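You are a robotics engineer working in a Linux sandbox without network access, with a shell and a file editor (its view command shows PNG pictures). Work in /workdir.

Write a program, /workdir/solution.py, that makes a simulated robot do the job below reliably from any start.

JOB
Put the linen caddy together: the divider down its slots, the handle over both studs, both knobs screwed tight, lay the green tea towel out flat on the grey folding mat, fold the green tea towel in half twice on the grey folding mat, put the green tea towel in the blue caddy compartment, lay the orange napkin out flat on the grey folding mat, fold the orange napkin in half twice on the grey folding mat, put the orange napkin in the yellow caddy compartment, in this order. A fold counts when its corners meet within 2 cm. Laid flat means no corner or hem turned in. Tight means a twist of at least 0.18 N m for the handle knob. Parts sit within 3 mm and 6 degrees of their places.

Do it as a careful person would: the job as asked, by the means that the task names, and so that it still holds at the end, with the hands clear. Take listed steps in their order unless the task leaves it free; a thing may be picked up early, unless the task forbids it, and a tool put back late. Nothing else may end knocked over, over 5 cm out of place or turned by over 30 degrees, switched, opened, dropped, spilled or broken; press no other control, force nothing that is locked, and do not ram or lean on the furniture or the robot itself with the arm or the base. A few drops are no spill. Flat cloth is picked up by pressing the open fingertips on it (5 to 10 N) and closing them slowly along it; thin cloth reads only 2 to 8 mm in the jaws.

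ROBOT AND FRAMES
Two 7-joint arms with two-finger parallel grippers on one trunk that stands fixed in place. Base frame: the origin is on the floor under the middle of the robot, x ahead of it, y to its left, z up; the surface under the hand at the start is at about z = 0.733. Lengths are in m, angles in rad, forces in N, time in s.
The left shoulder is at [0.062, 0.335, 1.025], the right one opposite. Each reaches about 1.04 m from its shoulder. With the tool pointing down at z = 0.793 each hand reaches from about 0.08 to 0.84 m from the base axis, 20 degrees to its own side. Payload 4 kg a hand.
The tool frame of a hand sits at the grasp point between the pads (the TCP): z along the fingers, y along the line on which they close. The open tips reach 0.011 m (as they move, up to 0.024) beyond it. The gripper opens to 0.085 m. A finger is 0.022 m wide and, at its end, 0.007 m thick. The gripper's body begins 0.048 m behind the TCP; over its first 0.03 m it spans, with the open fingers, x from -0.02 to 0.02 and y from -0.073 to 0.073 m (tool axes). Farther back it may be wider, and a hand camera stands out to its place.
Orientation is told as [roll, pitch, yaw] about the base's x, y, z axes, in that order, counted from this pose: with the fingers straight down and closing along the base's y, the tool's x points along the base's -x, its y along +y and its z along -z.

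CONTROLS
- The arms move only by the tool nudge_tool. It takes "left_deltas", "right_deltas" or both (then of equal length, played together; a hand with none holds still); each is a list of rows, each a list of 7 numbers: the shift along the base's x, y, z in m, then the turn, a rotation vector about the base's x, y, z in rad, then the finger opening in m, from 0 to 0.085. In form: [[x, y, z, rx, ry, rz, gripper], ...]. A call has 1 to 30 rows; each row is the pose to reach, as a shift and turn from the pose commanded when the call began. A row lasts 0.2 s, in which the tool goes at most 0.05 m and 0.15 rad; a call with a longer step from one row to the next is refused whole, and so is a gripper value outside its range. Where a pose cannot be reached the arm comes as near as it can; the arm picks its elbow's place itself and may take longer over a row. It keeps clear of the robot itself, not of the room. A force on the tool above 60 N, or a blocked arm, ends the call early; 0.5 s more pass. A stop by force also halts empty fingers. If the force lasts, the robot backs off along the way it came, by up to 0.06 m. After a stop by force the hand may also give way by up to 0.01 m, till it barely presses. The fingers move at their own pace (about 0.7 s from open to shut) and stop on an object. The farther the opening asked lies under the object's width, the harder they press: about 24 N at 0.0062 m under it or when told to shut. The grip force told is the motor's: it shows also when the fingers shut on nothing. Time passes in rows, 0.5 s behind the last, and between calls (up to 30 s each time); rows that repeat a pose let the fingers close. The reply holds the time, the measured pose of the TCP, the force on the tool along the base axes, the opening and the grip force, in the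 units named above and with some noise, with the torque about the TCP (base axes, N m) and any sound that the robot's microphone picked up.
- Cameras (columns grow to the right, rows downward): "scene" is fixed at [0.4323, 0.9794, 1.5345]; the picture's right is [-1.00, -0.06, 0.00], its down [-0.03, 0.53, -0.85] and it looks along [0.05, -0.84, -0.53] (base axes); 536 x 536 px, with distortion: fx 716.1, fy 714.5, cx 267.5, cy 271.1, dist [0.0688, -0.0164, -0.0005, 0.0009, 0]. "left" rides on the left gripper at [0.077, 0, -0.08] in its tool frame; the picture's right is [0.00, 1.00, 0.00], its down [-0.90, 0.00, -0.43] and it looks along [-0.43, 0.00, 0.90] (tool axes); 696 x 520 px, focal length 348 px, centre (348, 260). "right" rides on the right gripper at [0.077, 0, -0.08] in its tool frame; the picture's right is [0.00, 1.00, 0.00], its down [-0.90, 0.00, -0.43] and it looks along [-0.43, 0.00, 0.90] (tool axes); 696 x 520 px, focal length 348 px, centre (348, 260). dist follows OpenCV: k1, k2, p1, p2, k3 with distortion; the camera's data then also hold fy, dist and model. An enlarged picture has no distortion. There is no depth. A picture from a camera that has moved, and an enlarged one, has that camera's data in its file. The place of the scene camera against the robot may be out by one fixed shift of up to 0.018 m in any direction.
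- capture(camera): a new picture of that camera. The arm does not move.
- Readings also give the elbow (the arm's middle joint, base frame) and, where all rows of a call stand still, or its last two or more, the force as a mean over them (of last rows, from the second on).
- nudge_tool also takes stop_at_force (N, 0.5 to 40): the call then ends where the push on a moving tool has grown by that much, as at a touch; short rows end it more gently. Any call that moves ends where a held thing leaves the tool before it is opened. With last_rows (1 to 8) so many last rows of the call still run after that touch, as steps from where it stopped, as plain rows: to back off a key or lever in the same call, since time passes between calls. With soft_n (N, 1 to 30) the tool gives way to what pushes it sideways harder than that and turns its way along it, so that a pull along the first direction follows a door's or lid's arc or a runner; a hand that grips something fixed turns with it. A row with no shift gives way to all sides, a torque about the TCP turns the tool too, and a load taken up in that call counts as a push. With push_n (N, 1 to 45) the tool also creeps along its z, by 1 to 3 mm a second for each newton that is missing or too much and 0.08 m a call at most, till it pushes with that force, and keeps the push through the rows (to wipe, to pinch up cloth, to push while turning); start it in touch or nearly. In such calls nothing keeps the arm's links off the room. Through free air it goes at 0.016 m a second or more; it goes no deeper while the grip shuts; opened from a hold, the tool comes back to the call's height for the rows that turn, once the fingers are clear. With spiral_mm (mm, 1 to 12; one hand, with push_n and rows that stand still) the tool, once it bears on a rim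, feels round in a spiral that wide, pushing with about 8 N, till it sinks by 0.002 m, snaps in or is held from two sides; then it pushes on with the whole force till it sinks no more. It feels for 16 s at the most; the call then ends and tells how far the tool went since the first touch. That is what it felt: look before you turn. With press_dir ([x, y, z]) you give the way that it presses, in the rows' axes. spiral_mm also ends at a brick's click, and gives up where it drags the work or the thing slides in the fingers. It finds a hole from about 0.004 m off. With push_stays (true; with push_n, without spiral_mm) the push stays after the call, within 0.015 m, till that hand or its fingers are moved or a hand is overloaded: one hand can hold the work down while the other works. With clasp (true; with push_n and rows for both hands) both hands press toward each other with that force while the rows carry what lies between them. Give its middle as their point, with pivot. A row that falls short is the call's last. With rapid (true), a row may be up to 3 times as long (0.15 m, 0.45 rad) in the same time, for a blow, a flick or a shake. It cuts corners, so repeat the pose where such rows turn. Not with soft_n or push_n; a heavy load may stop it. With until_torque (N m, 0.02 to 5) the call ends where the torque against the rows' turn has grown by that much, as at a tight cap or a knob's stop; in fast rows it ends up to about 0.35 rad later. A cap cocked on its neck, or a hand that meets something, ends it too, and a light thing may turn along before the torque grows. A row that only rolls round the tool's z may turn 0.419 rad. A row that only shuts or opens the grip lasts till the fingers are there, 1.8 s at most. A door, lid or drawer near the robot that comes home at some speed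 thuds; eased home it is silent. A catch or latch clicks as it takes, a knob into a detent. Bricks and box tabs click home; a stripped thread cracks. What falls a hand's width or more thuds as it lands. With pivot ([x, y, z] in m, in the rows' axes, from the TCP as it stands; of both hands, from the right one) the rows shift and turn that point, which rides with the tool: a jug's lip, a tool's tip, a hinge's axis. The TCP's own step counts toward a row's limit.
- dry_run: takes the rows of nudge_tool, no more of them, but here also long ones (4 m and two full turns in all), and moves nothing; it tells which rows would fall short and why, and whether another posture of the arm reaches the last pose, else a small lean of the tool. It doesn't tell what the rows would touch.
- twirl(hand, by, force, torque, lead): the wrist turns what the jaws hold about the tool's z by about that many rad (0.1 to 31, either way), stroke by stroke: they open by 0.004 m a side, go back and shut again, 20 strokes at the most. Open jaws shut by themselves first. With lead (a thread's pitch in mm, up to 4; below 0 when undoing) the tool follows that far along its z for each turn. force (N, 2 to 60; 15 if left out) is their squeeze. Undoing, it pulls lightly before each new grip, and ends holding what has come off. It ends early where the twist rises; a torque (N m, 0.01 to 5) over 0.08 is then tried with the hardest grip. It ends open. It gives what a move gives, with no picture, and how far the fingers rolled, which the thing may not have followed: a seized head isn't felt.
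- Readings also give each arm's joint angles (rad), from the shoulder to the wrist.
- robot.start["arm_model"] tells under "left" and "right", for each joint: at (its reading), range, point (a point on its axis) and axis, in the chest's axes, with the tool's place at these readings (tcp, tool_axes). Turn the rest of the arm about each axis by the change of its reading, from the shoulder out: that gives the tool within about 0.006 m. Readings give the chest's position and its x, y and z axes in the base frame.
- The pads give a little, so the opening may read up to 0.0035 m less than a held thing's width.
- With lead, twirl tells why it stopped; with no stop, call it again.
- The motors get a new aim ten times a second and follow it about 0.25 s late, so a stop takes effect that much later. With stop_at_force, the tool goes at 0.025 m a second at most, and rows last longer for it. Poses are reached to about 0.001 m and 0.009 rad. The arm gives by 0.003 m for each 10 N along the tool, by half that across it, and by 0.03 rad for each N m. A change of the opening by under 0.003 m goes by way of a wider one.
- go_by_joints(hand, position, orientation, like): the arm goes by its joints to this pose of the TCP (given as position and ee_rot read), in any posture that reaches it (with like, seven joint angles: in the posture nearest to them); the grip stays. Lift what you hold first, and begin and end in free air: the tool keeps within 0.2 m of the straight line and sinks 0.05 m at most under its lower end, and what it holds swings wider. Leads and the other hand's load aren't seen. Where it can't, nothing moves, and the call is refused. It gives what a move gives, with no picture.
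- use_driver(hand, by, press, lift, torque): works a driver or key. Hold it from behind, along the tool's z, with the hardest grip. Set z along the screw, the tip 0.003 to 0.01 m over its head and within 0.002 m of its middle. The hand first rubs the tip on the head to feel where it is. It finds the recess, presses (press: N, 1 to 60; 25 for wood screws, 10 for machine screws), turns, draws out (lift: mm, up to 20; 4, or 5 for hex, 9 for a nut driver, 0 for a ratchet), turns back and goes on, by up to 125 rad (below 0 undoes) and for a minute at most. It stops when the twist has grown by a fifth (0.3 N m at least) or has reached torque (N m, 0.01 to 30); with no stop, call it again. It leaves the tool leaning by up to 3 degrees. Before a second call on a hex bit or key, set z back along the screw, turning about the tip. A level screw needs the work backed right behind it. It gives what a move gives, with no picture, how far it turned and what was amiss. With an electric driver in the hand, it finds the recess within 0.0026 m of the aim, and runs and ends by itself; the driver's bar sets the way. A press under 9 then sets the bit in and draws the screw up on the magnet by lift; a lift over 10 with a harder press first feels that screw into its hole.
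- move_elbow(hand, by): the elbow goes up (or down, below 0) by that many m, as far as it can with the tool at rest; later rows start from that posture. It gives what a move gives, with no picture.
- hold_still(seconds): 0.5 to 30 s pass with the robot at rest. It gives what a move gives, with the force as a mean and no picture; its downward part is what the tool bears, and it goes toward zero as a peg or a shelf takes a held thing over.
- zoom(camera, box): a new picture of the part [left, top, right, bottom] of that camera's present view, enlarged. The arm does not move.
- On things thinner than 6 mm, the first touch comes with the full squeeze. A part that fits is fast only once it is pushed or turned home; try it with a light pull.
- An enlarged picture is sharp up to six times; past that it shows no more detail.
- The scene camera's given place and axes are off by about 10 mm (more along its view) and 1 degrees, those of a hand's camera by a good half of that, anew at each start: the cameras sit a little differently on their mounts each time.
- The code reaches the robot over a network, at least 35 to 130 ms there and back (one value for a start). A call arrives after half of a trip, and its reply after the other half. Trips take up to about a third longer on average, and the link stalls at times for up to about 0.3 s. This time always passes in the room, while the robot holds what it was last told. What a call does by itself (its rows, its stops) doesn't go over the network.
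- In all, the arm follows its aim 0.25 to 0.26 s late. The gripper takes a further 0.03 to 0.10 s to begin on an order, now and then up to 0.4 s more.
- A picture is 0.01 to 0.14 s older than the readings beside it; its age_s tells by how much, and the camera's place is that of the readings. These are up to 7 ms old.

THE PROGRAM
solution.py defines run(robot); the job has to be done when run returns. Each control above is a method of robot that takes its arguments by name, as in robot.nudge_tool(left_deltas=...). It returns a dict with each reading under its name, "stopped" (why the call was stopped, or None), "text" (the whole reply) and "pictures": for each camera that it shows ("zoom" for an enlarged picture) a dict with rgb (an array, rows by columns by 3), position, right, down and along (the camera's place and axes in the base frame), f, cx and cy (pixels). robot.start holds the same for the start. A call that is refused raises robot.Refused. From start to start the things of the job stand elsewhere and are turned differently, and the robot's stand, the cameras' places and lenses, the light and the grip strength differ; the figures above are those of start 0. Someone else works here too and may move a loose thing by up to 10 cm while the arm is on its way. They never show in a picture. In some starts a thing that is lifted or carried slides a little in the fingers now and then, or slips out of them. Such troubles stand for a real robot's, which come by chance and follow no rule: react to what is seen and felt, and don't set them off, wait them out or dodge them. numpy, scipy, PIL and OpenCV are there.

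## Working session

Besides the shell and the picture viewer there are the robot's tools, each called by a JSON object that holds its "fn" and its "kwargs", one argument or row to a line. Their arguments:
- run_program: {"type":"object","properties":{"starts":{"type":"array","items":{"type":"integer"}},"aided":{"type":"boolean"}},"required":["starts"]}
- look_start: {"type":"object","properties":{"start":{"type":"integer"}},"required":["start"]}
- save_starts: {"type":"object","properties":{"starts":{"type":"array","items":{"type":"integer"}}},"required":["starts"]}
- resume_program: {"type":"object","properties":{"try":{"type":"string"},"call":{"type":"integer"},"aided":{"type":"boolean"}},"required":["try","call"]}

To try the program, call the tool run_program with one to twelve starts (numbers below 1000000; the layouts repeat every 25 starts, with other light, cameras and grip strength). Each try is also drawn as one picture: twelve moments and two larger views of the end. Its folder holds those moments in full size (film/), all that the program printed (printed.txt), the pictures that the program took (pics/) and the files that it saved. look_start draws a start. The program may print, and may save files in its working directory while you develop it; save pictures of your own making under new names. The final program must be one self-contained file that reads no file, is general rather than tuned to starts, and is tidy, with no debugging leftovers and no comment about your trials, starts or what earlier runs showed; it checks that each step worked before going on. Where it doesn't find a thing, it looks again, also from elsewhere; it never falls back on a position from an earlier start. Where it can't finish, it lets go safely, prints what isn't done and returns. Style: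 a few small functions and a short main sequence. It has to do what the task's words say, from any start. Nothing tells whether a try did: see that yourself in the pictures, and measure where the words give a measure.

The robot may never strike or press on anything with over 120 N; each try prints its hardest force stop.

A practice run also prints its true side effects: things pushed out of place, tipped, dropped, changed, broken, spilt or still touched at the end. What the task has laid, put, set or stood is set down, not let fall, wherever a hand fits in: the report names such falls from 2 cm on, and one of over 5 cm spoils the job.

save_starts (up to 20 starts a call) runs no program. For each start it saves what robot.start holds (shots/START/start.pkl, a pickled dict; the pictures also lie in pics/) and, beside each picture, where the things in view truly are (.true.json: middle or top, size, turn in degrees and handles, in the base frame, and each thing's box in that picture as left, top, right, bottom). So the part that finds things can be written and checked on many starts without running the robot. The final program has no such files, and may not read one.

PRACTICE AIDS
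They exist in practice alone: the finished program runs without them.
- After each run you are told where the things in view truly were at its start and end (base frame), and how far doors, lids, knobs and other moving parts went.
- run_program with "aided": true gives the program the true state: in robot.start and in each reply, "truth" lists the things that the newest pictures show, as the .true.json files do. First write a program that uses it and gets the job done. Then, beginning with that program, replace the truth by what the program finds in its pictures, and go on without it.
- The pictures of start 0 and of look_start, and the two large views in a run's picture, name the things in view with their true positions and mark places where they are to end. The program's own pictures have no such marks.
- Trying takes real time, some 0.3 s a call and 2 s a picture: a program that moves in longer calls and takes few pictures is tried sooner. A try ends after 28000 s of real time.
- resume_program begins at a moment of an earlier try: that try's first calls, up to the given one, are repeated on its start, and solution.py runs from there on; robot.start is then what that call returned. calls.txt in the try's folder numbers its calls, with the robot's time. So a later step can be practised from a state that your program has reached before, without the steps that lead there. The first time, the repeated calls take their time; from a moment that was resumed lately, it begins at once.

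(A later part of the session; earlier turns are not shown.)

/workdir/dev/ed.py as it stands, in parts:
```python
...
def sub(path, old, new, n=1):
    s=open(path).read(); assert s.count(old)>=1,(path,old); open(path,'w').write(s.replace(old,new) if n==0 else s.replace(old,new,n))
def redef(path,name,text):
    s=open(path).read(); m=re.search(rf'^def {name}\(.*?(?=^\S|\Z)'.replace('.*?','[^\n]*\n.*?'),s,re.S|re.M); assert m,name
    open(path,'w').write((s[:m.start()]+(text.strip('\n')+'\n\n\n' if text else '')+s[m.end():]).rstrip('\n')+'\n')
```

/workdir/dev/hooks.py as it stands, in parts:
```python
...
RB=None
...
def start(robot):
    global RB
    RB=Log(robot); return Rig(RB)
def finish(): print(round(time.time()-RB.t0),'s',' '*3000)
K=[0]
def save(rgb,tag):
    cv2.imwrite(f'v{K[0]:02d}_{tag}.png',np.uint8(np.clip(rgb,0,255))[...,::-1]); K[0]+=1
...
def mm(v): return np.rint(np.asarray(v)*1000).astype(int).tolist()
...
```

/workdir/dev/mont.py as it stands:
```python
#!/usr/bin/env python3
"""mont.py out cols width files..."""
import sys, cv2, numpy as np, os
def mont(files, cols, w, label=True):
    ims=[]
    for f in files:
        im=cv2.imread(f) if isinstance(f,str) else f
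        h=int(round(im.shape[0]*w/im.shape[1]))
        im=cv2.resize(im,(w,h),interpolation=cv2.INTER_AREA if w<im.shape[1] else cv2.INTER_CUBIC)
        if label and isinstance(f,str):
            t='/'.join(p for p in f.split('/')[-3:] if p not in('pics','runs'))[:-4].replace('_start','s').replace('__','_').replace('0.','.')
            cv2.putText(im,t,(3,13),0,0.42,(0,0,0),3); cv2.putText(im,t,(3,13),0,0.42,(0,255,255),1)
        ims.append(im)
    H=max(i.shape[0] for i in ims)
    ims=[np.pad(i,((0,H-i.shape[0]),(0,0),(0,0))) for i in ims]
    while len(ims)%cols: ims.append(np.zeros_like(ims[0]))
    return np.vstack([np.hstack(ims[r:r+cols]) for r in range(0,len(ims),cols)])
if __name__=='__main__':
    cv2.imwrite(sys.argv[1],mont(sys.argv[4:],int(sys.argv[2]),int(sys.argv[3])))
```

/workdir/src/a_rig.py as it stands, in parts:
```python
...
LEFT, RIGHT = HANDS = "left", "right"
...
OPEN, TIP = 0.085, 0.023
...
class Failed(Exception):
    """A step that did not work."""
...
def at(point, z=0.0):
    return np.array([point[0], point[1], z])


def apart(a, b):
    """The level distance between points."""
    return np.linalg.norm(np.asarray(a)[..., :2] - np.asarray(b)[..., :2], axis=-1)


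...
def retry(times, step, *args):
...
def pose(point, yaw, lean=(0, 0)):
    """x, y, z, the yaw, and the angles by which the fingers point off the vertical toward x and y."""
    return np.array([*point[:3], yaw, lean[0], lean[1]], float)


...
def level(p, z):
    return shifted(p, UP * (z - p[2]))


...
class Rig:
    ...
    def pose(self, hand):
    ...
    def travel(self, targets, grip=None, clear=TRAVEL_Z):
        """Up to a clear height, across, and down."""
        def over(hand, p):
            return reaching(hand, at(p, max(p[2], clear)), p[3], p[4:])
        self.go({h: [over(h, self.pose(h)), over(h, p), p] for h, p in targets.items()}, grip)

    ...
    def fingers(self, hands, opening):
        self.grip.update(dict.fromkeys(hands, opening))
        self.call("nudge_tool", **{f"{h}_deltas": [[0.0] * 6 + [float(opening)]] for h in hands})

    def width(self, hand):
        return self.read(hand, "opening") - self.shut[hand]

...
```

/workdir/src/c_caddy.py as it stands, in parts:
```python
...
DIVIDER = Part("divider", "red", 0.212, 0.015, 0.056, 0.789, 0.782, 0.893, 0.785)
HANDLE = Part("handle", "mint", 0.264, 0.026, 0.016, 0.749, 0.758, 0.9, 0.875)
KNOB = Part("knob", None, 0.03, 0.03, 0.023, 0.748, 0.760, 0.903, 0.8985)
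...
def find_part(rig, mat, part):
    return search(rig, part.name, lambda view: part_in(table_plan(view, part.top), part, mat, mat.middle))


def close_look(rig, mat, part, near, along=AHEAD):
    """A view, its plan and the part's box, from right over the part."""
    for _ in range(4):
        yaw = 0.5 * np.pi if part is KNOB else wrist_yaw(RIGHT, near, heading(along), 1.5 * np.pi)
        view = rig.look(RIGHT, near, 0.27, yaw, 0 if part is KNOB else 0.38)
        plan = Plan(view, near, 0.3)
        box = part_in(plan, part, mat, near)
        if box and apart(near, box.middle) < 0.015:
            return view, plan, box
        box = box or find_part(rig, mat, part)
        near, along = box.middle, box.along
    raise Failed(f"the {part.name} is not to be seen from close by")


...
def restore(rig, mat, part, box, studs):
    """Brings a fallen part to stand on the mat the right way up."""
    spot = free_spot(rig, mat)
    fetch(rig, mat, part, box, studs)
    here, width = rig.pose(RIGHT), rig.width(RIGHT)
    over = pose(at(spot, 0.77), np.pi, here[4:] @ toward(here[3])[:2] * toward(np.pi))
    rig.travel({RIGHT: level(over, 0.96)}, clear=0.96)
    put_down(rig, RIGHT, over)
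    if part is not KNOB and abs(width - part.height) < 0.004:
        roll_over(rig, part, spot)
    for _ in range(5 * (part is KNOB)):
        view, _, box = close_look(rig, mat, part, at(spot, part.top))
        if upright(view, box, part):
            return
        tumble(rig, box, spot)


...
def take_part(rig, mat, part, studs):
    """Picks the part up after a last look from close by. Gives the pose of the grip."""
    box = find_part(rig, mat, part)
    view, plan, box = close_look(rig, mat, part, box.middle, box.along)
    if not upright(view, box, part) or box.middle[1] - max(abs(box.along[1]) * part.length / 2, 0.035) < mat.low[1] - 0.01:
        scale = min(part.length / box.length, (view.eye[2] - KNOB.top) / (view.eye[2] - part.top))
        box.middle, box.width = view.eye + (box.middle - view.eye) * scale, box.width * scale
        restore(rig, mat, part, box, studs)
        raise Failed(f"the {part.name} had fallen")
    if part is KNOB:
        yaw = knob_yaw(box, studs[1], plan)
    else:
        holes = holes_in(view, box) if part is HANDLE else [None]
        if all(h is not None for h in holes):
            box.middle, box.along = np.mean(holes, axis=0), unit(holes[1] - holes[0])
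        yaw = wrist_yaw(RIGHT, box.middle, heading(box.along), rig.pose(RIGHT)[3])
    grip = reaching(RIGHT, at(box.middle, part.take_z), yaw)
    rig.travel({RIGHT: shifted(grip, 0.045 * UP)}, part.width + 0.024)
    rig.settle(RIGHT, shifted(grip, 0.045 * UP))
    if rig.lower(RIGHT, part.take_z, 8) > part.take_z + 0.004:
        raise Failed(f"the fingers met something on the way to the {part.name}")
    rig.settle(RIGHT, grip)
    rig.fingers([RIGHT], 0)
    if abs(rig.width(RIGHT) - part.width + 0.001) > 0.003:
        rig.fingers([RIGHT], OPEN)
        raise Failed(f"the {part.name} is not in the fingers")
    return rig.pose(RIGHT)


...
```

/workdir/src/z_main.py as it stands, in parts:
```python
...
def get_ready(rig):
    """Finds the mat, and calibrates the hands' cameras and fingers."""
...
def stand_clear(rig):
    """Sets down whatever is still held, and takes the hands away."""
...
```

```bash
cd /workdir && sed -n 286,312p src/c_caddy.py; cd runs/122_start142; tail -25 log.txt | cut -c1-260; ls pics | tail -8; cd /workdir; python dev/mont.py view/a.png 4 350 runs/122_start142/v0*.png $(ls runs/122_start142/pics/*.png | tail -6)
```

```text
    grip = reaching(RIGHT, at(box.middle, part.take_z), yaw)
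    rig.travel({RIGHT: shifted(grip, 0.045 * UP)}, part.width + 0.024)
    rig.settle(RIGHT, shifted(grip, 0.045 * UP))
    if rig.lower(RIGHT, part.take_z, 8) > part.take_z + 0.004:
        raise Failed(f"the fingers met something on the way to the {part.name}")
    rig.settle(RIGHT, grip)
    rig.fingers([RIGHT], 0)
    if abs(rig.width(RIGHT) - part.width + 0.001) > 0.003:
        rig.fingers([RIGHT], OPEN)
        raise Failed(f"the {part.name} is not in the fingers")
    return rig.pose(RIGHT)


def feel_down(rig, start, z, force):
    """Lowers the held part to a height, trying a little to each side where it catches. True if it gets there."""
    for probe in PROBES:
        above = shifted(level(start, rig.pose(RIGHT)[2]), axes_of(start) @ np.r_[probe, -3] * [0.0013, 0.001, 0.0013])
        if any(probe):
            rig.go({RIGHT: [level(rig.pose(RIGHT), above[2]), above]}, speed=0.02)
            rig.settle(RIGHT, above)
        if rig.lower(RIGHT, z - 0.003, force, 0.008) < z:
            return True
    return False


def spiral_down(rig, start, z, force):
    """As feel_down, for a part that is held firmly enough to be pressed on."""
85 t=159.9 (0.5s) zoom {'camera': 'right','box': [282,10,427,155]}
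86 t=162.7 (1.1s) nudge_tool {'right_deltas': 8} | R p[0.4595,-0.1814,0.7958] r[0.003,-0.602,1.571] F[-0.7,1.0,-0.2] M[0.0,0.0,-0.04] o0.0553 g0.1 q7=-0.703
87 t=165.0 (0.9s) nudge_tool {'right_deltas': 1,'stop_at_force': 5} | R p[0.4641,-0.1583,0.7616] r[-0.005,-0.604,1.568] F[0.5,0.7,0.8] M[-0.01,-0.01,-0.03] o0.0553 g0.0 q7=-0.627
88 t=166.2 (1.0s) nudge_tool {'right_deltas': 1} | R p[0.464,-0.1582,0.7615] r[-0.005,-0.604,1.568] F[0.2,0.9,0.3] M[0.02,-0.02,-0.03] o0.029 g37.9 q7=-0.625 {'left_mean force': [0.11,-0.26,0.22],'right_mean force': [0.02,0.0,0.07]}
89 t=167.3 (0.9s) nudge_tool {'right_deltas': 2} | R p[0.4633,-0.156,0.809] r[0.0,-0.594,1.571] F[-0.7,-0.2,0.5] M[0.01,-0.02,0.01] o0.029 g38.1 q7=-0.782
90 t=170.3 (2.3s) nudge_tool {'right_deltas': 12} | R p[0.4675,-0.1276,0.8033] r[-0.005,0.967,1.567] F[0.3,0.2,0.5] M[0.0,0.03,-0.01] o0.029 g37.6 q7=-2.192
91 t=173.5 (2.1s) nudge_tool {'right_deltas': 15,'stop_at_force': 10} | R p[0.4685,-0.1285,0.7555] r[-0.002,0.965,1.571] F[-0.7,0.0,0.8] M[0.01,0.0,-0.03] o0.029 g37.8 q7=-2.227 STOP:stopped in row 13 (right hand): the force on the tool changed by as much as w
92 t=174.7 (0.6s) nudge_tool {'right_deltas': 1} | R p[0.4685,-0.1286,0.7555] r[-0.004,0.965,1.571] F[0.0,-0.7,-0.7] M[0.0,0.02,0.01] o0.0532 g0.1 q7=-2.227 {'left_mean force': [0.08,0.06,-0.02],'right_mean force': [0.05,0.24,0.11]}
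93 t=175.8 (0.9s) nudge_tool {'right_deltas': 2} | R p[0.4673,-0.0776,0.7917] r[-0.005,0.964,1.569] F[-0.1,-0.4,-0.5] M[-0.04,0.01,-0.03] o0.0532 g0.1 q7=-2.231
94 t=178.6 (1.2s) nudge_tool {'right_deltas': 11} | R p[0.4668,-0.0722,0.9361] r[0.008,0.004,1.575] F[0.2,-0.3,0.6] M[-0.03,-0.01,-0.01] o0.0853 g0.2 q7=-1.813
95 t=178.6 (0.6s) capture {'camera': 'right'}
96 t=181.3 (1.2s) nudge_tool {'right_deltas': 9} | R p[0.3887,-0.3257,1.2056] r[0.0,-0.005,0.447] F[-0.1,0.6,-0.5] M[-0.03,-0.02,0.0] o0.0853 g0.1 q7=-2.635
97 t=181.3 (0.6s) capture {'camera': 'right'}
98 t=184.8 (1.4s) nudge_tool {'right_deltas': 9} | R p[0.4697,-0.0735,0.9416] r[-0.005,0.009,1.569] F[0.0,-0.6,0.2] M[-0.01,0.01,-0.01] o0.0853 g0.0 q7=-1.827
99 t=184.8 (0.8s) capture {'camera': 'right'}
100 t=188.2 (1.4s) nudge_tool {'right_deltas': 9} | R p[0.3947,-0.3237,1.2011] r[0.004,0.0,0.452] F[0.3,0.0,-1.3] M[0.03,0.02,0.02] o0.0853 g0.0 q7=-2.601
101 t=188.2 (0.7s) capture {'camera': 'right'}
102 t=192.0 (1.4s) nudge_tool {'right_deltas': 9} | R p[0.4609,-0.0777,0.94] r[0.0,-0.002,1.571] F[-0.3,0.4,1.0] M[-0.01,-0.01,-0.02] o0.0853 g0.1 q7=-1.81
103 t=192.0 (0.6s) capture {'camera': 'right'}
104 t=194.8 (1.3s) nudge_tool {'right_deltas': 9} | R p[0.3886,-0.3267,1.2019] r[-0.003,-0.004,0.449] F[-0.5,-0.4,0.7] M[0.01,-0.03,-0.01] o0.0853 g0.0 q7=-2.637
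105 t=194.8 (1.0s) capture {'camera': 'right'}
106 t=197.6 (1.2s) nudge_tool {'right_deltas': 9} | R p[0.4648,-0.0676,0.9408] r[0.002,0.002,1.574] F[0.0,-0.2,-0.4] M[0.0,-0.03,-0.04] o0.0853 g0.1 q7=-1.822
107 t=197.6 (0.6s) capture {'camera': 'right'}
108 t=200.3 (1.2s) nudge_tool {'right_deltas': 9} | R p[0.3903,-0.3272,1.2024] r[0.0,-0.002,0.443] F[0.3,0.2,0.2] M[0.01,0.01,-0.01] o0.0853 g0.0 q7=-2.627
109 t=200.3 (0.7s) capture {'camera': 'right'}
127_right.json
127_right.png
130_right.json
130_right.png
132_right.json
132_right.png
134_right.json
134_right.png
```

View /workdir/view/a.png

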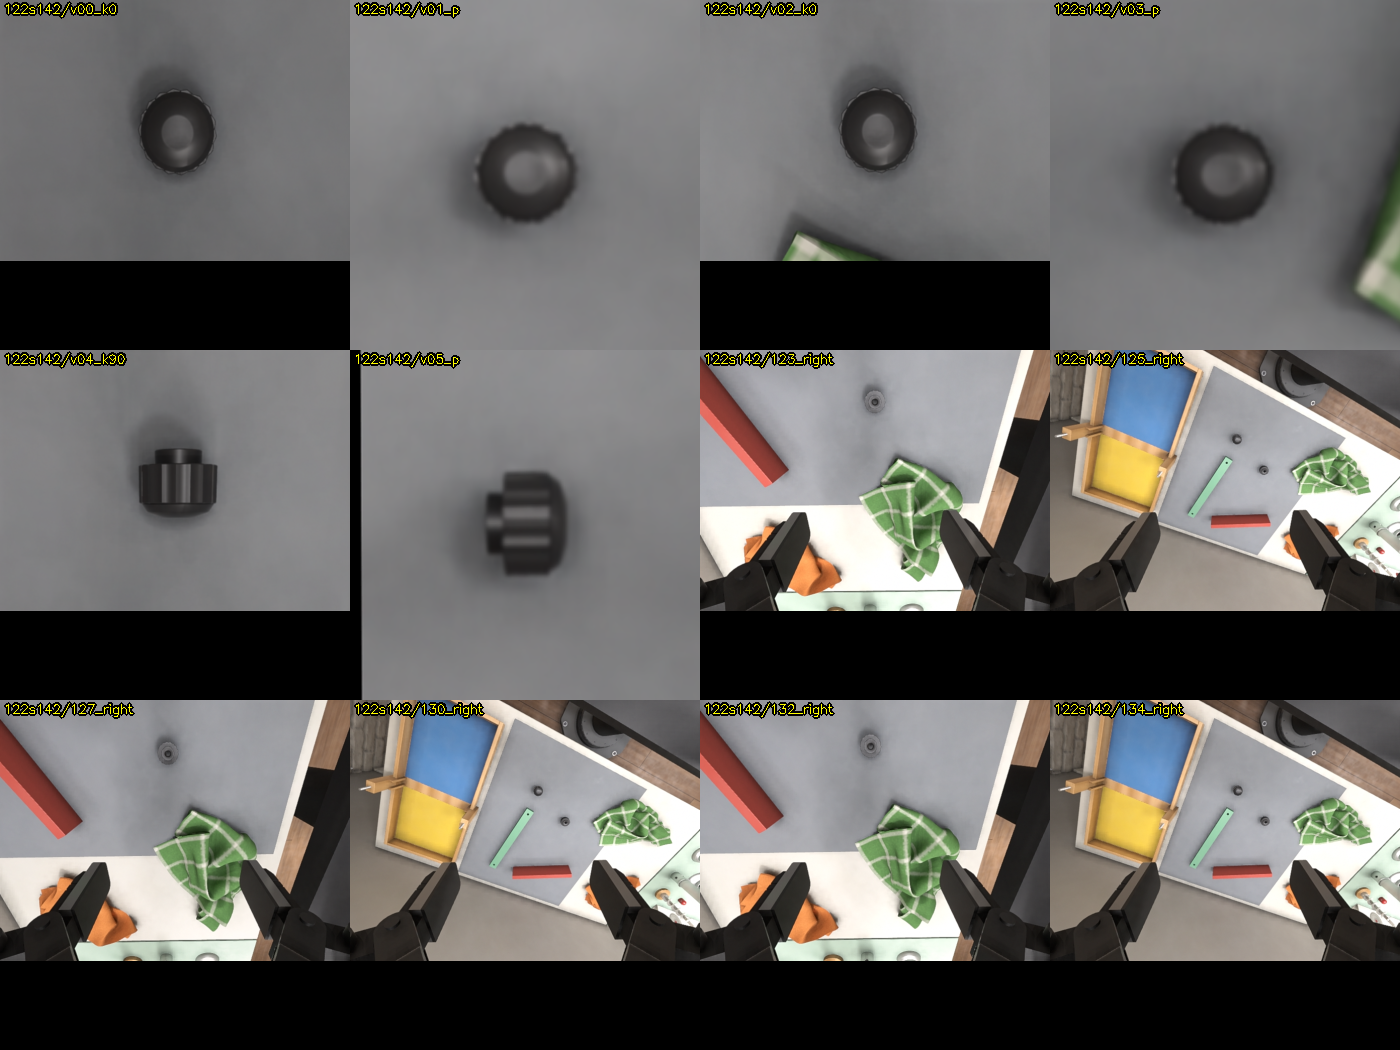

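```bash
cd /workdir/runs/122_start142; sed -n 60,86p log.txt | cut -c1-230; cd /workdir; python - <<'E'
import cv2,numpy as np
ims=[]
for n,(x,y) in (('123',(348,102)),('127',(332,105)),('125',(424,238)),('130',(428,240))):
    im=cv2.imread(f'runs/122_start142/pics/{n}_right.png'); r=45 if n in('123','127') else 22
    ims.append(cv2.resize(im[y-r:y+r,x-r:x+r],(340,340),interpolation=cv2.INTER_CUBIC))
cv2.imwrite('view/a.png',np.hstack(ims))
E
```

```text
60 t=112.8 (0.5s) capture {'camera': 'right'}
61 t=112.8 (0.5s) zoom {'camera': 'right','box': [270,21,413,164]}
62 t=118.4 (2.1s) nudge_tool {'right_deltas': 23} | R p[0.5016,-0.1286,0.7934] r[0.003,-0.601,-2.689] F[-0.3,-0.1,1.0] M[0.04,-0.03,0.02] o0.0551 g0.1 q7=-0.185
63 t=120.7 (1.2s) nudge_tool {'right_deltas': 1,'stop_at_force': 5} | R p[0.4781,-0.1398,0.762] r[-0.007,-0.597,-2.667] F[-0.6,-0.5,0.8] M[0.0,0.0,0.03] o0.0551 g0.1 q7=-0.195
64 t=122.2 (0.6s) nudge_tool {'right_deltas': 1} | R p[0.4782,-0.1398,0.7614] r[-0.007,-0.597,-2.667] F[0.6,0.1,-0.4] M[0.03,-0.01,-0.02] o0.0 g30.5 q7=-0.195 {'left_mean force': [0.21,-0.25,0.03],'right_mean force': [-0.18,0.0,0.
65 t=123.2 (0.5s) nudge_tool {'right_deltas': 2} | R p[0.475,-0.1391,0.8105] r[0.004,-0.595,-2.681] F[-0.3,-0.8,0.8] M[0.0,0.01,0.03] o0.0 g30.7 q7=-0.206
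66 t=128.0 (2.0s) nudge_tool {'right_deltas': 21} | R p[0.4698,-0.1298,0.8031] r[-0.01,0.965,1.562] F[0.0,0.1,0.1] M[0.02,0.01,-0.01] o0.0 g30.9 q7=-2.452
67 t=131.2 (1.7s) nudge_tool {'right_deltas': 15,'stop_at_force': 10} | R p[0.469,-0.1298,0.7555] r[-0.005,0.968,1.567] F[0.4,1.3,0.5] M[-0.07,0.02,-0.01] o0.0 g30.3 q7=-2.491 STOP:stopped in row 13 (right hand): the force on the 
68 t=132.5 (0.5s) nudge_tool {'right_deltas': 1} | R p[0.469,-0.1298,0.7555] r[-0.003,0.968,1.567] F[-0.6,-0.9,0.5] M[0.04,0.01,0.02] o0.0239 g0.1 q7=-2.491 {'left_mean force': [-0.2,0.2,0.04],'right_mean force': [0.21,0.23,0.23]}
69 t=133.5 (0.4s) nudge_tool {'right_deltas': 2} | R p[0.4683,-0.0812,0.786] r[-0.005,0.968,1.567] F[-0.1,-0.2,-0.6] M[0.03,-0.01,-0.01] o0.0239 g0.0 q7=-2.457
70 t=136.3 (1.1s) nudge_tool {'right_deltas': 11} | R p[0.4687,-0.0692,0.9425] r[0.002,0.003,1.578] F[-0.5,1.4,-0.5] M[-0.06,0.02,0.02] o0.0851 g0.1 q7=-2.063
71 t=136.3 (0.8s) capture {'camera': 'right'}
72 t=137.7 (0.5s) nudge_tool {'right_deltas': 2} | R p[0.4002,-0.0271,0.94] r[-0.005,-0.004,1.565] F[-0.2,0.1,-0.9] M[0.0,0.03,0.02] o0.0851 g0.0 q7=-2.239
73 t=137.7 (0.6s) capture {'camera': 'right'}
74 t=137.7 (0.5s) zoom {'camera': 'right','box': [276,31,417,172]}
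75 t=142.6 (1.9s) nudge_tool {'right_deltas': 19} | R p[0.4331,-0.093,0.7917] r[0.009,-0.602,3.138] F[0.6,0.2,-0.9] M[-0.02,0.01,0.0] o0.055 g0.1 q7=-0.48
76 t=144.8 (0.9s) nudge_tool {'right_deltas': 1,'stop_at_force': 5} | R p[0.4089,-0.0947,0.7618] r[-0.005,-0.595,-3.136] F[-0.3,1.0,0.0] M[-0.04,0.02,0.02] o0.055 g0.0 q7=-0.469
77 t=146.1 (0.9s) nudge_tool {'right_deltas': 1} | R p[0.409,-0.0947,0.7618] r[-0.005,-0.595,-3.136] F[0.8,-0.4,0.2] M[0.02,0.02,0.03] o0.0296 g37.8 q7=-0.471 {'left_mean force': [-0.05,0.03,-0.09],'right_mean force': [-0.12,0.11,
78 t=147.1 (0.7s) nudge_tool {'right_deltas': 2} | R p[0.4114,-0.0907,0.8122] r[-0.002,-0.601,-3.142] F[0.2,-0.6,-0.2] M[0.01,0.0,0.01] o0.0296 g37.8 q7=-0.492
79 t=151.7 (2.9s) nudge_tool {'right_deltas': 20} | R p[0.4677,-0.1319,0.8009] r[-0.005,0.97,1.567] F[0.7,0.3,0.0] M[0.04,0.0,0.02] o0.0296 g37.4 q7=-2.361
80 t=154.7 (1.8s) nudge_tool {'right_deltas': 14,'stop_at_force': 10} | R p[0.4678,-0.1312,0.7583] r[-0.009,0.974,1.564] F[0.3,0.2,0.4] M[-0.04,-0.02,-0.01] o0.0296 g38.4 q7=-2.391 STOP:stopped in row 12 (right hand): the force on
81 t=155.9 (0.9s) nudge_tool {'right_deltas': 1} | R p[0.4668,-0.1313,0.7585] r[-0.009,0.974,1.564] F[0.9,-0.2,0.5] M[-0.03,-0.01,-0.02] o0.0536 g0.0 q7=-2.393 {'left_mean force': [0.23,0.22,-0.19],'right_mean force': [-0.12,0.2,0
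82 t=157.1 (0.5s) nudge_tool {'right_deltas': 2} | R p[0.4677,-0.0823,0.7917] r[0.0,0.974,1.565] F[-0.8,0.0,0.6] M[0.04,0.03,-0.01] o0.0536 g0.1 q7=-2.367
83 t=159.9 (1.2s) nudge_tool {'right_deltas': 11} | R p[0.4676,-0.0692,0.9376] r[0.0,-0.002,1.574] F[0.6,-0.2,-1.2] M[-0.03,-0.02,0.0] o0.085 g0.0 q7=-1.958
84 t=159.9 (0.6s) capture {'camera': 'right'}
85 t=159.9 (0.5s) zoom {'camera': 'right','box': [282,10,427,155]}
86 t=162.7 (1.1s) nudge_tool {'right_deltas': 8} | R p[0.4595,-0.1814,0.7958] r[0.003,-0.602,1.571] F[-0.7,1.0,-0.2] M[0.0,0.0,-0.04] o0.0553 g0.1 q7=-0.703
```

View /workdir/view/a.png

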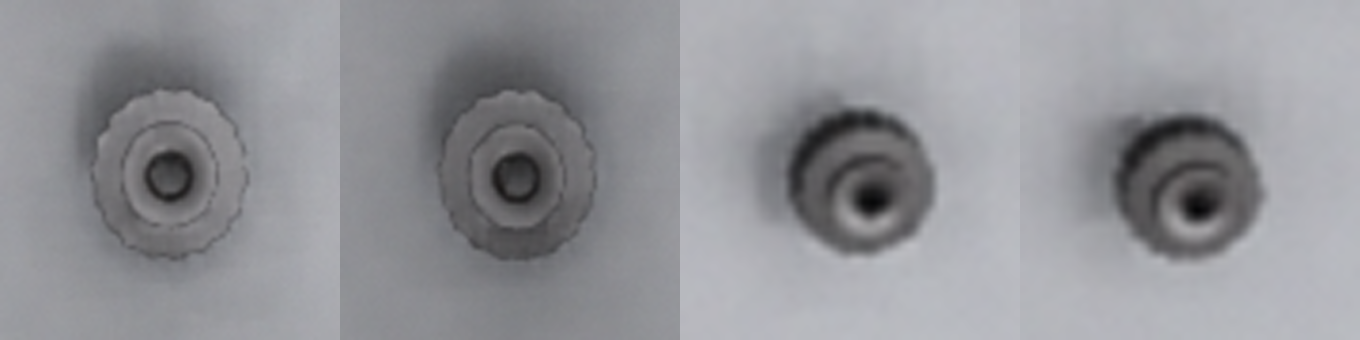

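```bash
cd /workdir; cat dev/ed.py dev/util.py dev/m_full.py dev/build.sh
```

```text
import re
A,B,C,D,F,Z=[f'/workdir/src/{x}.py' for x in ('a_rig','b_see','c_caddy','d_cloth','e_fold','z_main')]
H='/workdir/dev/hooks.py'; M='/workdir/dev/m_full.py'
def sub(path, old, new, n=1):
    s=open(path).read(); assert s.count(old)>=1,(path,old); open(path,'w').write(s.replace(old,new) if n==0 else s.replace(old,new,n))
def redef(path,name,text):
    s=open(path).read(); m=re.search(rf'^def {name}\(.*?(?=^\S|\Z)'.replace('.*?','[^\n]*\n.*?'),s,re.S|re.M); assert m,name
    open(path,'w').write((s[:m.start()]+(text.strip('\n')+'\n\n\n' if text else '')+s[m.end():]).rstrip('\n')+'\n')
import time, numpy as np
np.set_printoptions(precision=4, suppress=True, linewidth=200)
class Log:
    """wraps robot; logs each call compactly"""
    def __init__(self, robot, level=1):
        self._r=robot; self.start=robot.start; self.Refused=robot.Refused; self.n=0; self.level=level
        self.truth={}; self._upd(robot.start); self.f=open('log.txt','w'); self.t0=time.time(); self.t=0
    def _upd(self,r):
        k=0
        for t in r.get('truth') or []:
            n=t['name']
            if n=='handle knob': n+=str(k); k+=1
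            self.truth[n]=t
    def __getattr__(self,name):
        fn=getattr(self._r,name)
        def f(**a):
            t=time.time()
            try: r=fn(**a)
            except self.Refused as e:
                self.n+=1; print(self.n,name,'REFUSED',e,file=self.f,flush=True); raise
            self.n+=1; self._upd(r); self.t=r.get('t',self.t)
            hs=[h for h in('left','right') if h+'_deltas' in a or a.get('hand')==h]
            o={k:(len(v) if 'deltas' in k else (np.round(v,3).tolist() if not isinstance(v,(str,bool)) else v)) for k,v in a.items()}
            s=f"{self.n} t={self.t} ({time.time()-t:.1f}s) {name} {o}"
            for h in hs:
                if h+'_position' in r: s+=f" | {h[0].upper()} p{r[h+'_position']} r{r[h+'_ee_rot']} F{r[h+'_contact_force']} M{r[h+'_moment']} o{r[h+'_opening']} g{r[h+'_grasp_force']} q7={r[h+'_joint angles'][6]}"
            std=('stopped','text','t','truth','pictures','taken','chest position','chest axes')
            ex={k:v for k,v in r.items() if k not in std and not any(k==h+'_'+w for h in('left','right') for w in('position','ee_rot','contact_force','moment','opening','grasp_force','joint angles','elbow')) and 'joints allow' not in k}
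            if r['stopped']: s+=f" STOP:{r['stopped']}"
            if ex and name!='zoom': s+=f" {ex}"
            print(s.replace(', ',','),file=self.f,flush=True)
            return r
        return f
    def note(self,*a):
        print(f'[{self.n} t={self.t}]',*a); print('#',*a,file=self.f,flush=True)
import json, random, builtins
LIMIT=2000; MORE=1600; REAL=False
class Stop(Exception): pass
def print(*a,**k):
    if 'file' not in k and not (len(a)>2 and str(a[-1]).isspace()):
        if str(a[0]).startswith('Trying again'): a=(f'<{RB.n} {a[0][14:75]}>',); k=dict(end=' ')
        with open('out.txt','a') as f: builtins.print(*a,**k,file=f)
    else: builtins.print(*a,**k)
def rec(**k):
    with open('rec.jsonl','a') as f: f.write(json.dumps(dict(k,n=RB.n,pic=K[0]-1,t=RB.t,**globals().get('VAR',{})))+'\n')
ORD=[None]
def rel(cloth): T=TC(cloth)[ORD[0]]; return mm(T[[3,2,1]]-T[0]) if np.ptp(T,axis=0).max()<0.12 else mm([T[3]-T[0],T[2]-T[1]])
def state(what,**k):
    cloth=CUR[0]; t=RB.truth[cloth.name]
    rec(what=what,cloth=cloth.colour,rel=rel(cloth),T=mm(TC(cloth)[ORD[0]]),m=meet(cloth),w=dict(WID),o=t['lies_open'],top=mm(t['top_z']-MAT_Z),**k); WID.clear()
_flat,_clamp,_fc,_unc,_draw,_close,_neat,_turn,_over,_stow,_aside,_curl,_spread,_pin=lay_flat,clamp,find_cloth,uncurl,draw_out,close_up,neat,turn_sideways,fold_over,stow,move_aside,curl,spread,packet_in
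def find_cloth(*a):
    if time.time()-RB.t0>LIMIT: raise Stop
    return _fc(*a)
def uncurl(*a): print(f'U{a[2].short*1000:.0f}',end=''); r=_unc(*a); print('+' if r else '-',end=' '); return r
def move_aside(*a): print('ASIDE',end=' '); return _aside(*a)
def curl(*a): r=_curl(*a); print(f'k{r*1000:.0f}',end=' '); return r
def spread(*a): r=_spread(*a); WID['S']=mm(r); print(f'S{r*1000:.0f}',end=' '); return r
PK={}
def packet_in(rig,cloth,floor):
    s=_pin(rig,cloth,floor); PK[cloth]=(floor,s); v=rig.view(RIGHT); save(rig.enlarge(RIGHT,v,floor.middle,0.14).rgb,'IN'+meet(cloth))
    if s: state('IN',sides=mm(s.sides()),stray=mm(s.stray()))
    print('IN',RB.n,meet(cloth),end=' '); return s
def draw_out(*a): print('D',end=''); return _draw(*a)
TAG=['t']
def close_up(rig,mat,corner):
    pl=_close(rig,mat,corner); cloth=CUR[0]
    pickle.dump(dict(rgb=pl.rgb.astype(np.float16),seen=pl.seen,origin=pl.corner,step=pl.step,corner=tuple(corner),slant=0.45,pose=rig.pose(RIGHT),truth=RB.truth[cloth.name],cloth=tuple(cloth),order=ORD[0],mat=tuple(mat),tag=TAG[0]),open(f'c{K[0]:03d}{TAG[0]}.pkl','wb'))
    save(pl.rgb,TAG[0]+meet(cloth)); return pl
def clamp(rig,hand,*a):
    try: _clamp(rig,hand,*a)
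    finally: WID['c']=round(float(rig.width(hand))*1000,1); print(f'c{WID["c"]}',end=' '); tipsnap(rig,hand,'c',0.08); WID['at']=mm(TC(CUR[0])[ORD[0]]-tips_of(rig.pose(hand)))
def lay_flat(rig,mat,cloth):
    if 'CHOICES' in globals(): VAR.update({k:random.choice(v) for k,v in CHOICES.items()})
    CUR[0]=cloth; TAG[0]='t'; t0=RB.t; print('\n'+cloth.colour,end=' '); shape=_flat(rig,mat,cloth); ORD[0]=ordered(cloth); print('FLAT',tips(shape,cloth),end=' ')
    state('flat',took=round(RB.t-t0),tips=tips(shape,cloth),sides=mm(shape.sides()))
    return shape
def turn_sideways(*a):
    s=_turn(*a); print('TURN',RB.n,meet(CUR[0]),end=' ')
    if s: draw(s,CUR[0],'turn'); state('turn',sides=mm(s.sides()),stray=mm(s.stray()),whole=bool(s.whole))
    return s
def fold_over(rig,*a):
    r=_over(rig,*a); print('OVER',end=' '); rig.view(RIGHT); state('over'); return r
def neat(rig,mat,cloth,shape):
    TAG[0]='F'; ok=_neat(rig,mat,cloth,shape)
    state(TAG[0],ok=bool(ok),sides=mm(shape.sides()),stray=mm(shape.stray())); print(TAG[0],RB.n,meet(cloth),'ok' if ok else 'NO',end=' '); return ok


def run(robot):
    rig=start(robot)
    try:
        if REAL:
            mat=get_ready(rig); pickle.dump((rig.mount,rig.gains,rig.shut,mat._asdict()),open('state.pkl','wb'))
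            try: assemble(rig,mat); print('ASM',RB.n,RB.t)
            except Failed as e:
                print('ASMFAIL',e); v=rig.look(RIGHT,mat.middle-0.2*ASIDE,0.5,np.pi/2); save(v.rgb,'asm'); tidy(rig,mat)
        else: mat=quick(rig)
        for cloth in (TOWEL,NAPKIN): retry(4,put_away,rig,mat,cloth)
        print('DONE',RB.t)
        for cloth in (NAPKIN,TOWEL,NAPKIN):
            if time.time()-RB.t0<MORE: retry(3,take_out,rig,mat,cloth,*PK[cloth]); retry(4,put_away,rig,mat,cloth)
        stand_clear(rig)
    except Stop: print('TIME')
    except Exception: print(traceback.format_exc(chain=False)[-500:])
    finish()
#!/bin/bash
# build.sh [devmain.py] : concatenates src into solution.py (with the dev main if given)
cd /workdir
cat src/[a-y]_*.py > solution.py
[ -f src/z_main.py ] && cat src/z_main.py >> solution.py
[ -n "$1" ] && cat dev/hooks.py $1 >> solution.py
python -m py_compile solution.py
```

```bash
cd /workdir; cat > /tmp/e.py <<'E'
import sys; sys.path.insert(0,'dev')
from ed import *
redef(C,'upright','''
def upright(plan, box, part):
    """Whether the part stands as it should. A knob that is upside down shows its dark hole."""
    value, reach = plan.rgb.max(axis=2), apart(plan.grid, box.middle)
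    if part is KNOB:
        return box.width > 0.87 * box.length and value[reach < 0.008].min() > 0.65 * np.median(value[reach < 0.012])
    return abs(box.width - part.width) < abs(box.width - part.height)
''')
sub(C,'''        box = box or find_part(rig, mat, part)
        near''','''        box = box or find_part(rig, mat, part)
        if part is KNOB and apart(near, box.middle) < 0.006:  # its underside may shine as grey as the mat
            return view, plan, box
        near''')
sub(C,'''        view, _, box = close_look(rig, mat, part, at(spot, part.top))
        if upright(view, box, part):''','''        _, plan, box = close_look(rig, mat, part, at(spot, part.top))
        if upright(plan, box, part):''')
sub(C,'not upright(view, box','not upright(plan, box')
E
python /tmp/e.py; cat > dev/m_drop.py <<'E'
import random, builtins
LIMIT=1000
class Stop(Exception): pass
def print(*a,**k):
    if 'file' not in k and not (len(a)>2 and str(a[-1]).isspace()):
        if str(a[0]).startswith('Trying again'): a=(f'<{RB.n} {a[0][14:95]}>',); k=dict(end=' ')
        with open('out.txt','a') as f: builtins.print(*a,**k,file=f)
    else: builtins.print(*a,**k)
def tp(part,p): return min((t for n,t in RB.truth.items() if part.name in n.split()[-1]),key=lambda t:apart(t['centre'],p))
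_seat,_up,_fetch,_roll,_tum,_slid,_room=seat_part,upright,fetch,roll_over,tumble,slid_by,roomiest
DROPS={DIVIDER:1,HANDLE:1,KNOB:2}
def seat_part(rig,part,grip,place,yaw,*a):
    if DROPS[part] and (part is not KNOB or DROPS[part]==2 or SEATED):
        DROPS[part]-=1; u=random.choice([random.uniform(0,0.6),random.uniform(0.5,1)])
        rig.travel({RIGHT:level(grip,0.96)*(1-u)+u*pose(at(place,0.96),yaw)},clear=0.96); rig.fingers([RIGHT],OPEN)
        print(f'\nDROP {part.name} {u:.2f}',end=' '); raise Failed('dropped')
    _seat(rig,part,grip,place,yaw,*a); print('SEAT',part.name,RB.n,RB.t,end=' ')
    if part is KNOB: SEATED.append(1)
SEATED=[]
def upright(plan,box,part):
    if time.time()-RB.t0>LIMIT: raise Stop
    r=_up(plan,box,part); t=tp(part,box.middle); value, reach = plan.rgb.max(axis=2), apart(plan.grid, box.middle)
    print(f"|{K[0]}@{RB.n} {'up' if r else 'DOWN'} tilt{t['tilt']} z{mm(t['centre'][2])} e{mm(np.array(t['centre'])-box.middle)[:2]} {mm([box.length,box.width])}"+(f" h{value[reach < 0.008].min()/np.median(value[reach < 0.012]):.2f}" if part is KNOB else ''),end=' ')
    save(plan.rgb[100:500,100:500],part.name+str(t['tilt'])); return r
def roomiest(*a): r=_room(*a); print(f'room{r[0]*1000:.0f}',end=' '); return r
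def fetch(rig,*a): _fetch(rig,*a); print('fetched',mm(rig.width(RIGHT)),end=' ')
def roll_over(rig,*a): print('ROLL',RB.n,end=' '); _roll(rig,*a)
def tumble(rig,*a): print('TUMBLE',RB.n,end=' '); _tum(rig,*a)
def slid_by(rig,*a): r=_slid(rig,*a); print('slid',round(r*1000,1),end=' '); return r
def run(robot):
    rig=start(robot)
    try:
        mat=get_ready(rig); pickle.dump((rig.mount,rig.gains,rig.shut,mat._asdict()),open('state.pkl','wb'))
        for f,a in ((fit_bar,DIVIDER),(fit_bar,HANDLE),(fit_knob,0),(fit_knob,1)):
            try: retry(6,f,rig,mat,a)
            except Failed as e: print('FAIL',e)
        print('DONE',RB.t); stand_clear(rig)
    except Stop: print('TIME')
    except Exception: print(traceback.format_exc(chain=False)[-700:])
    finish()
E
dev/build.sh dev/m_drop.py
```

```text
(no output)
```

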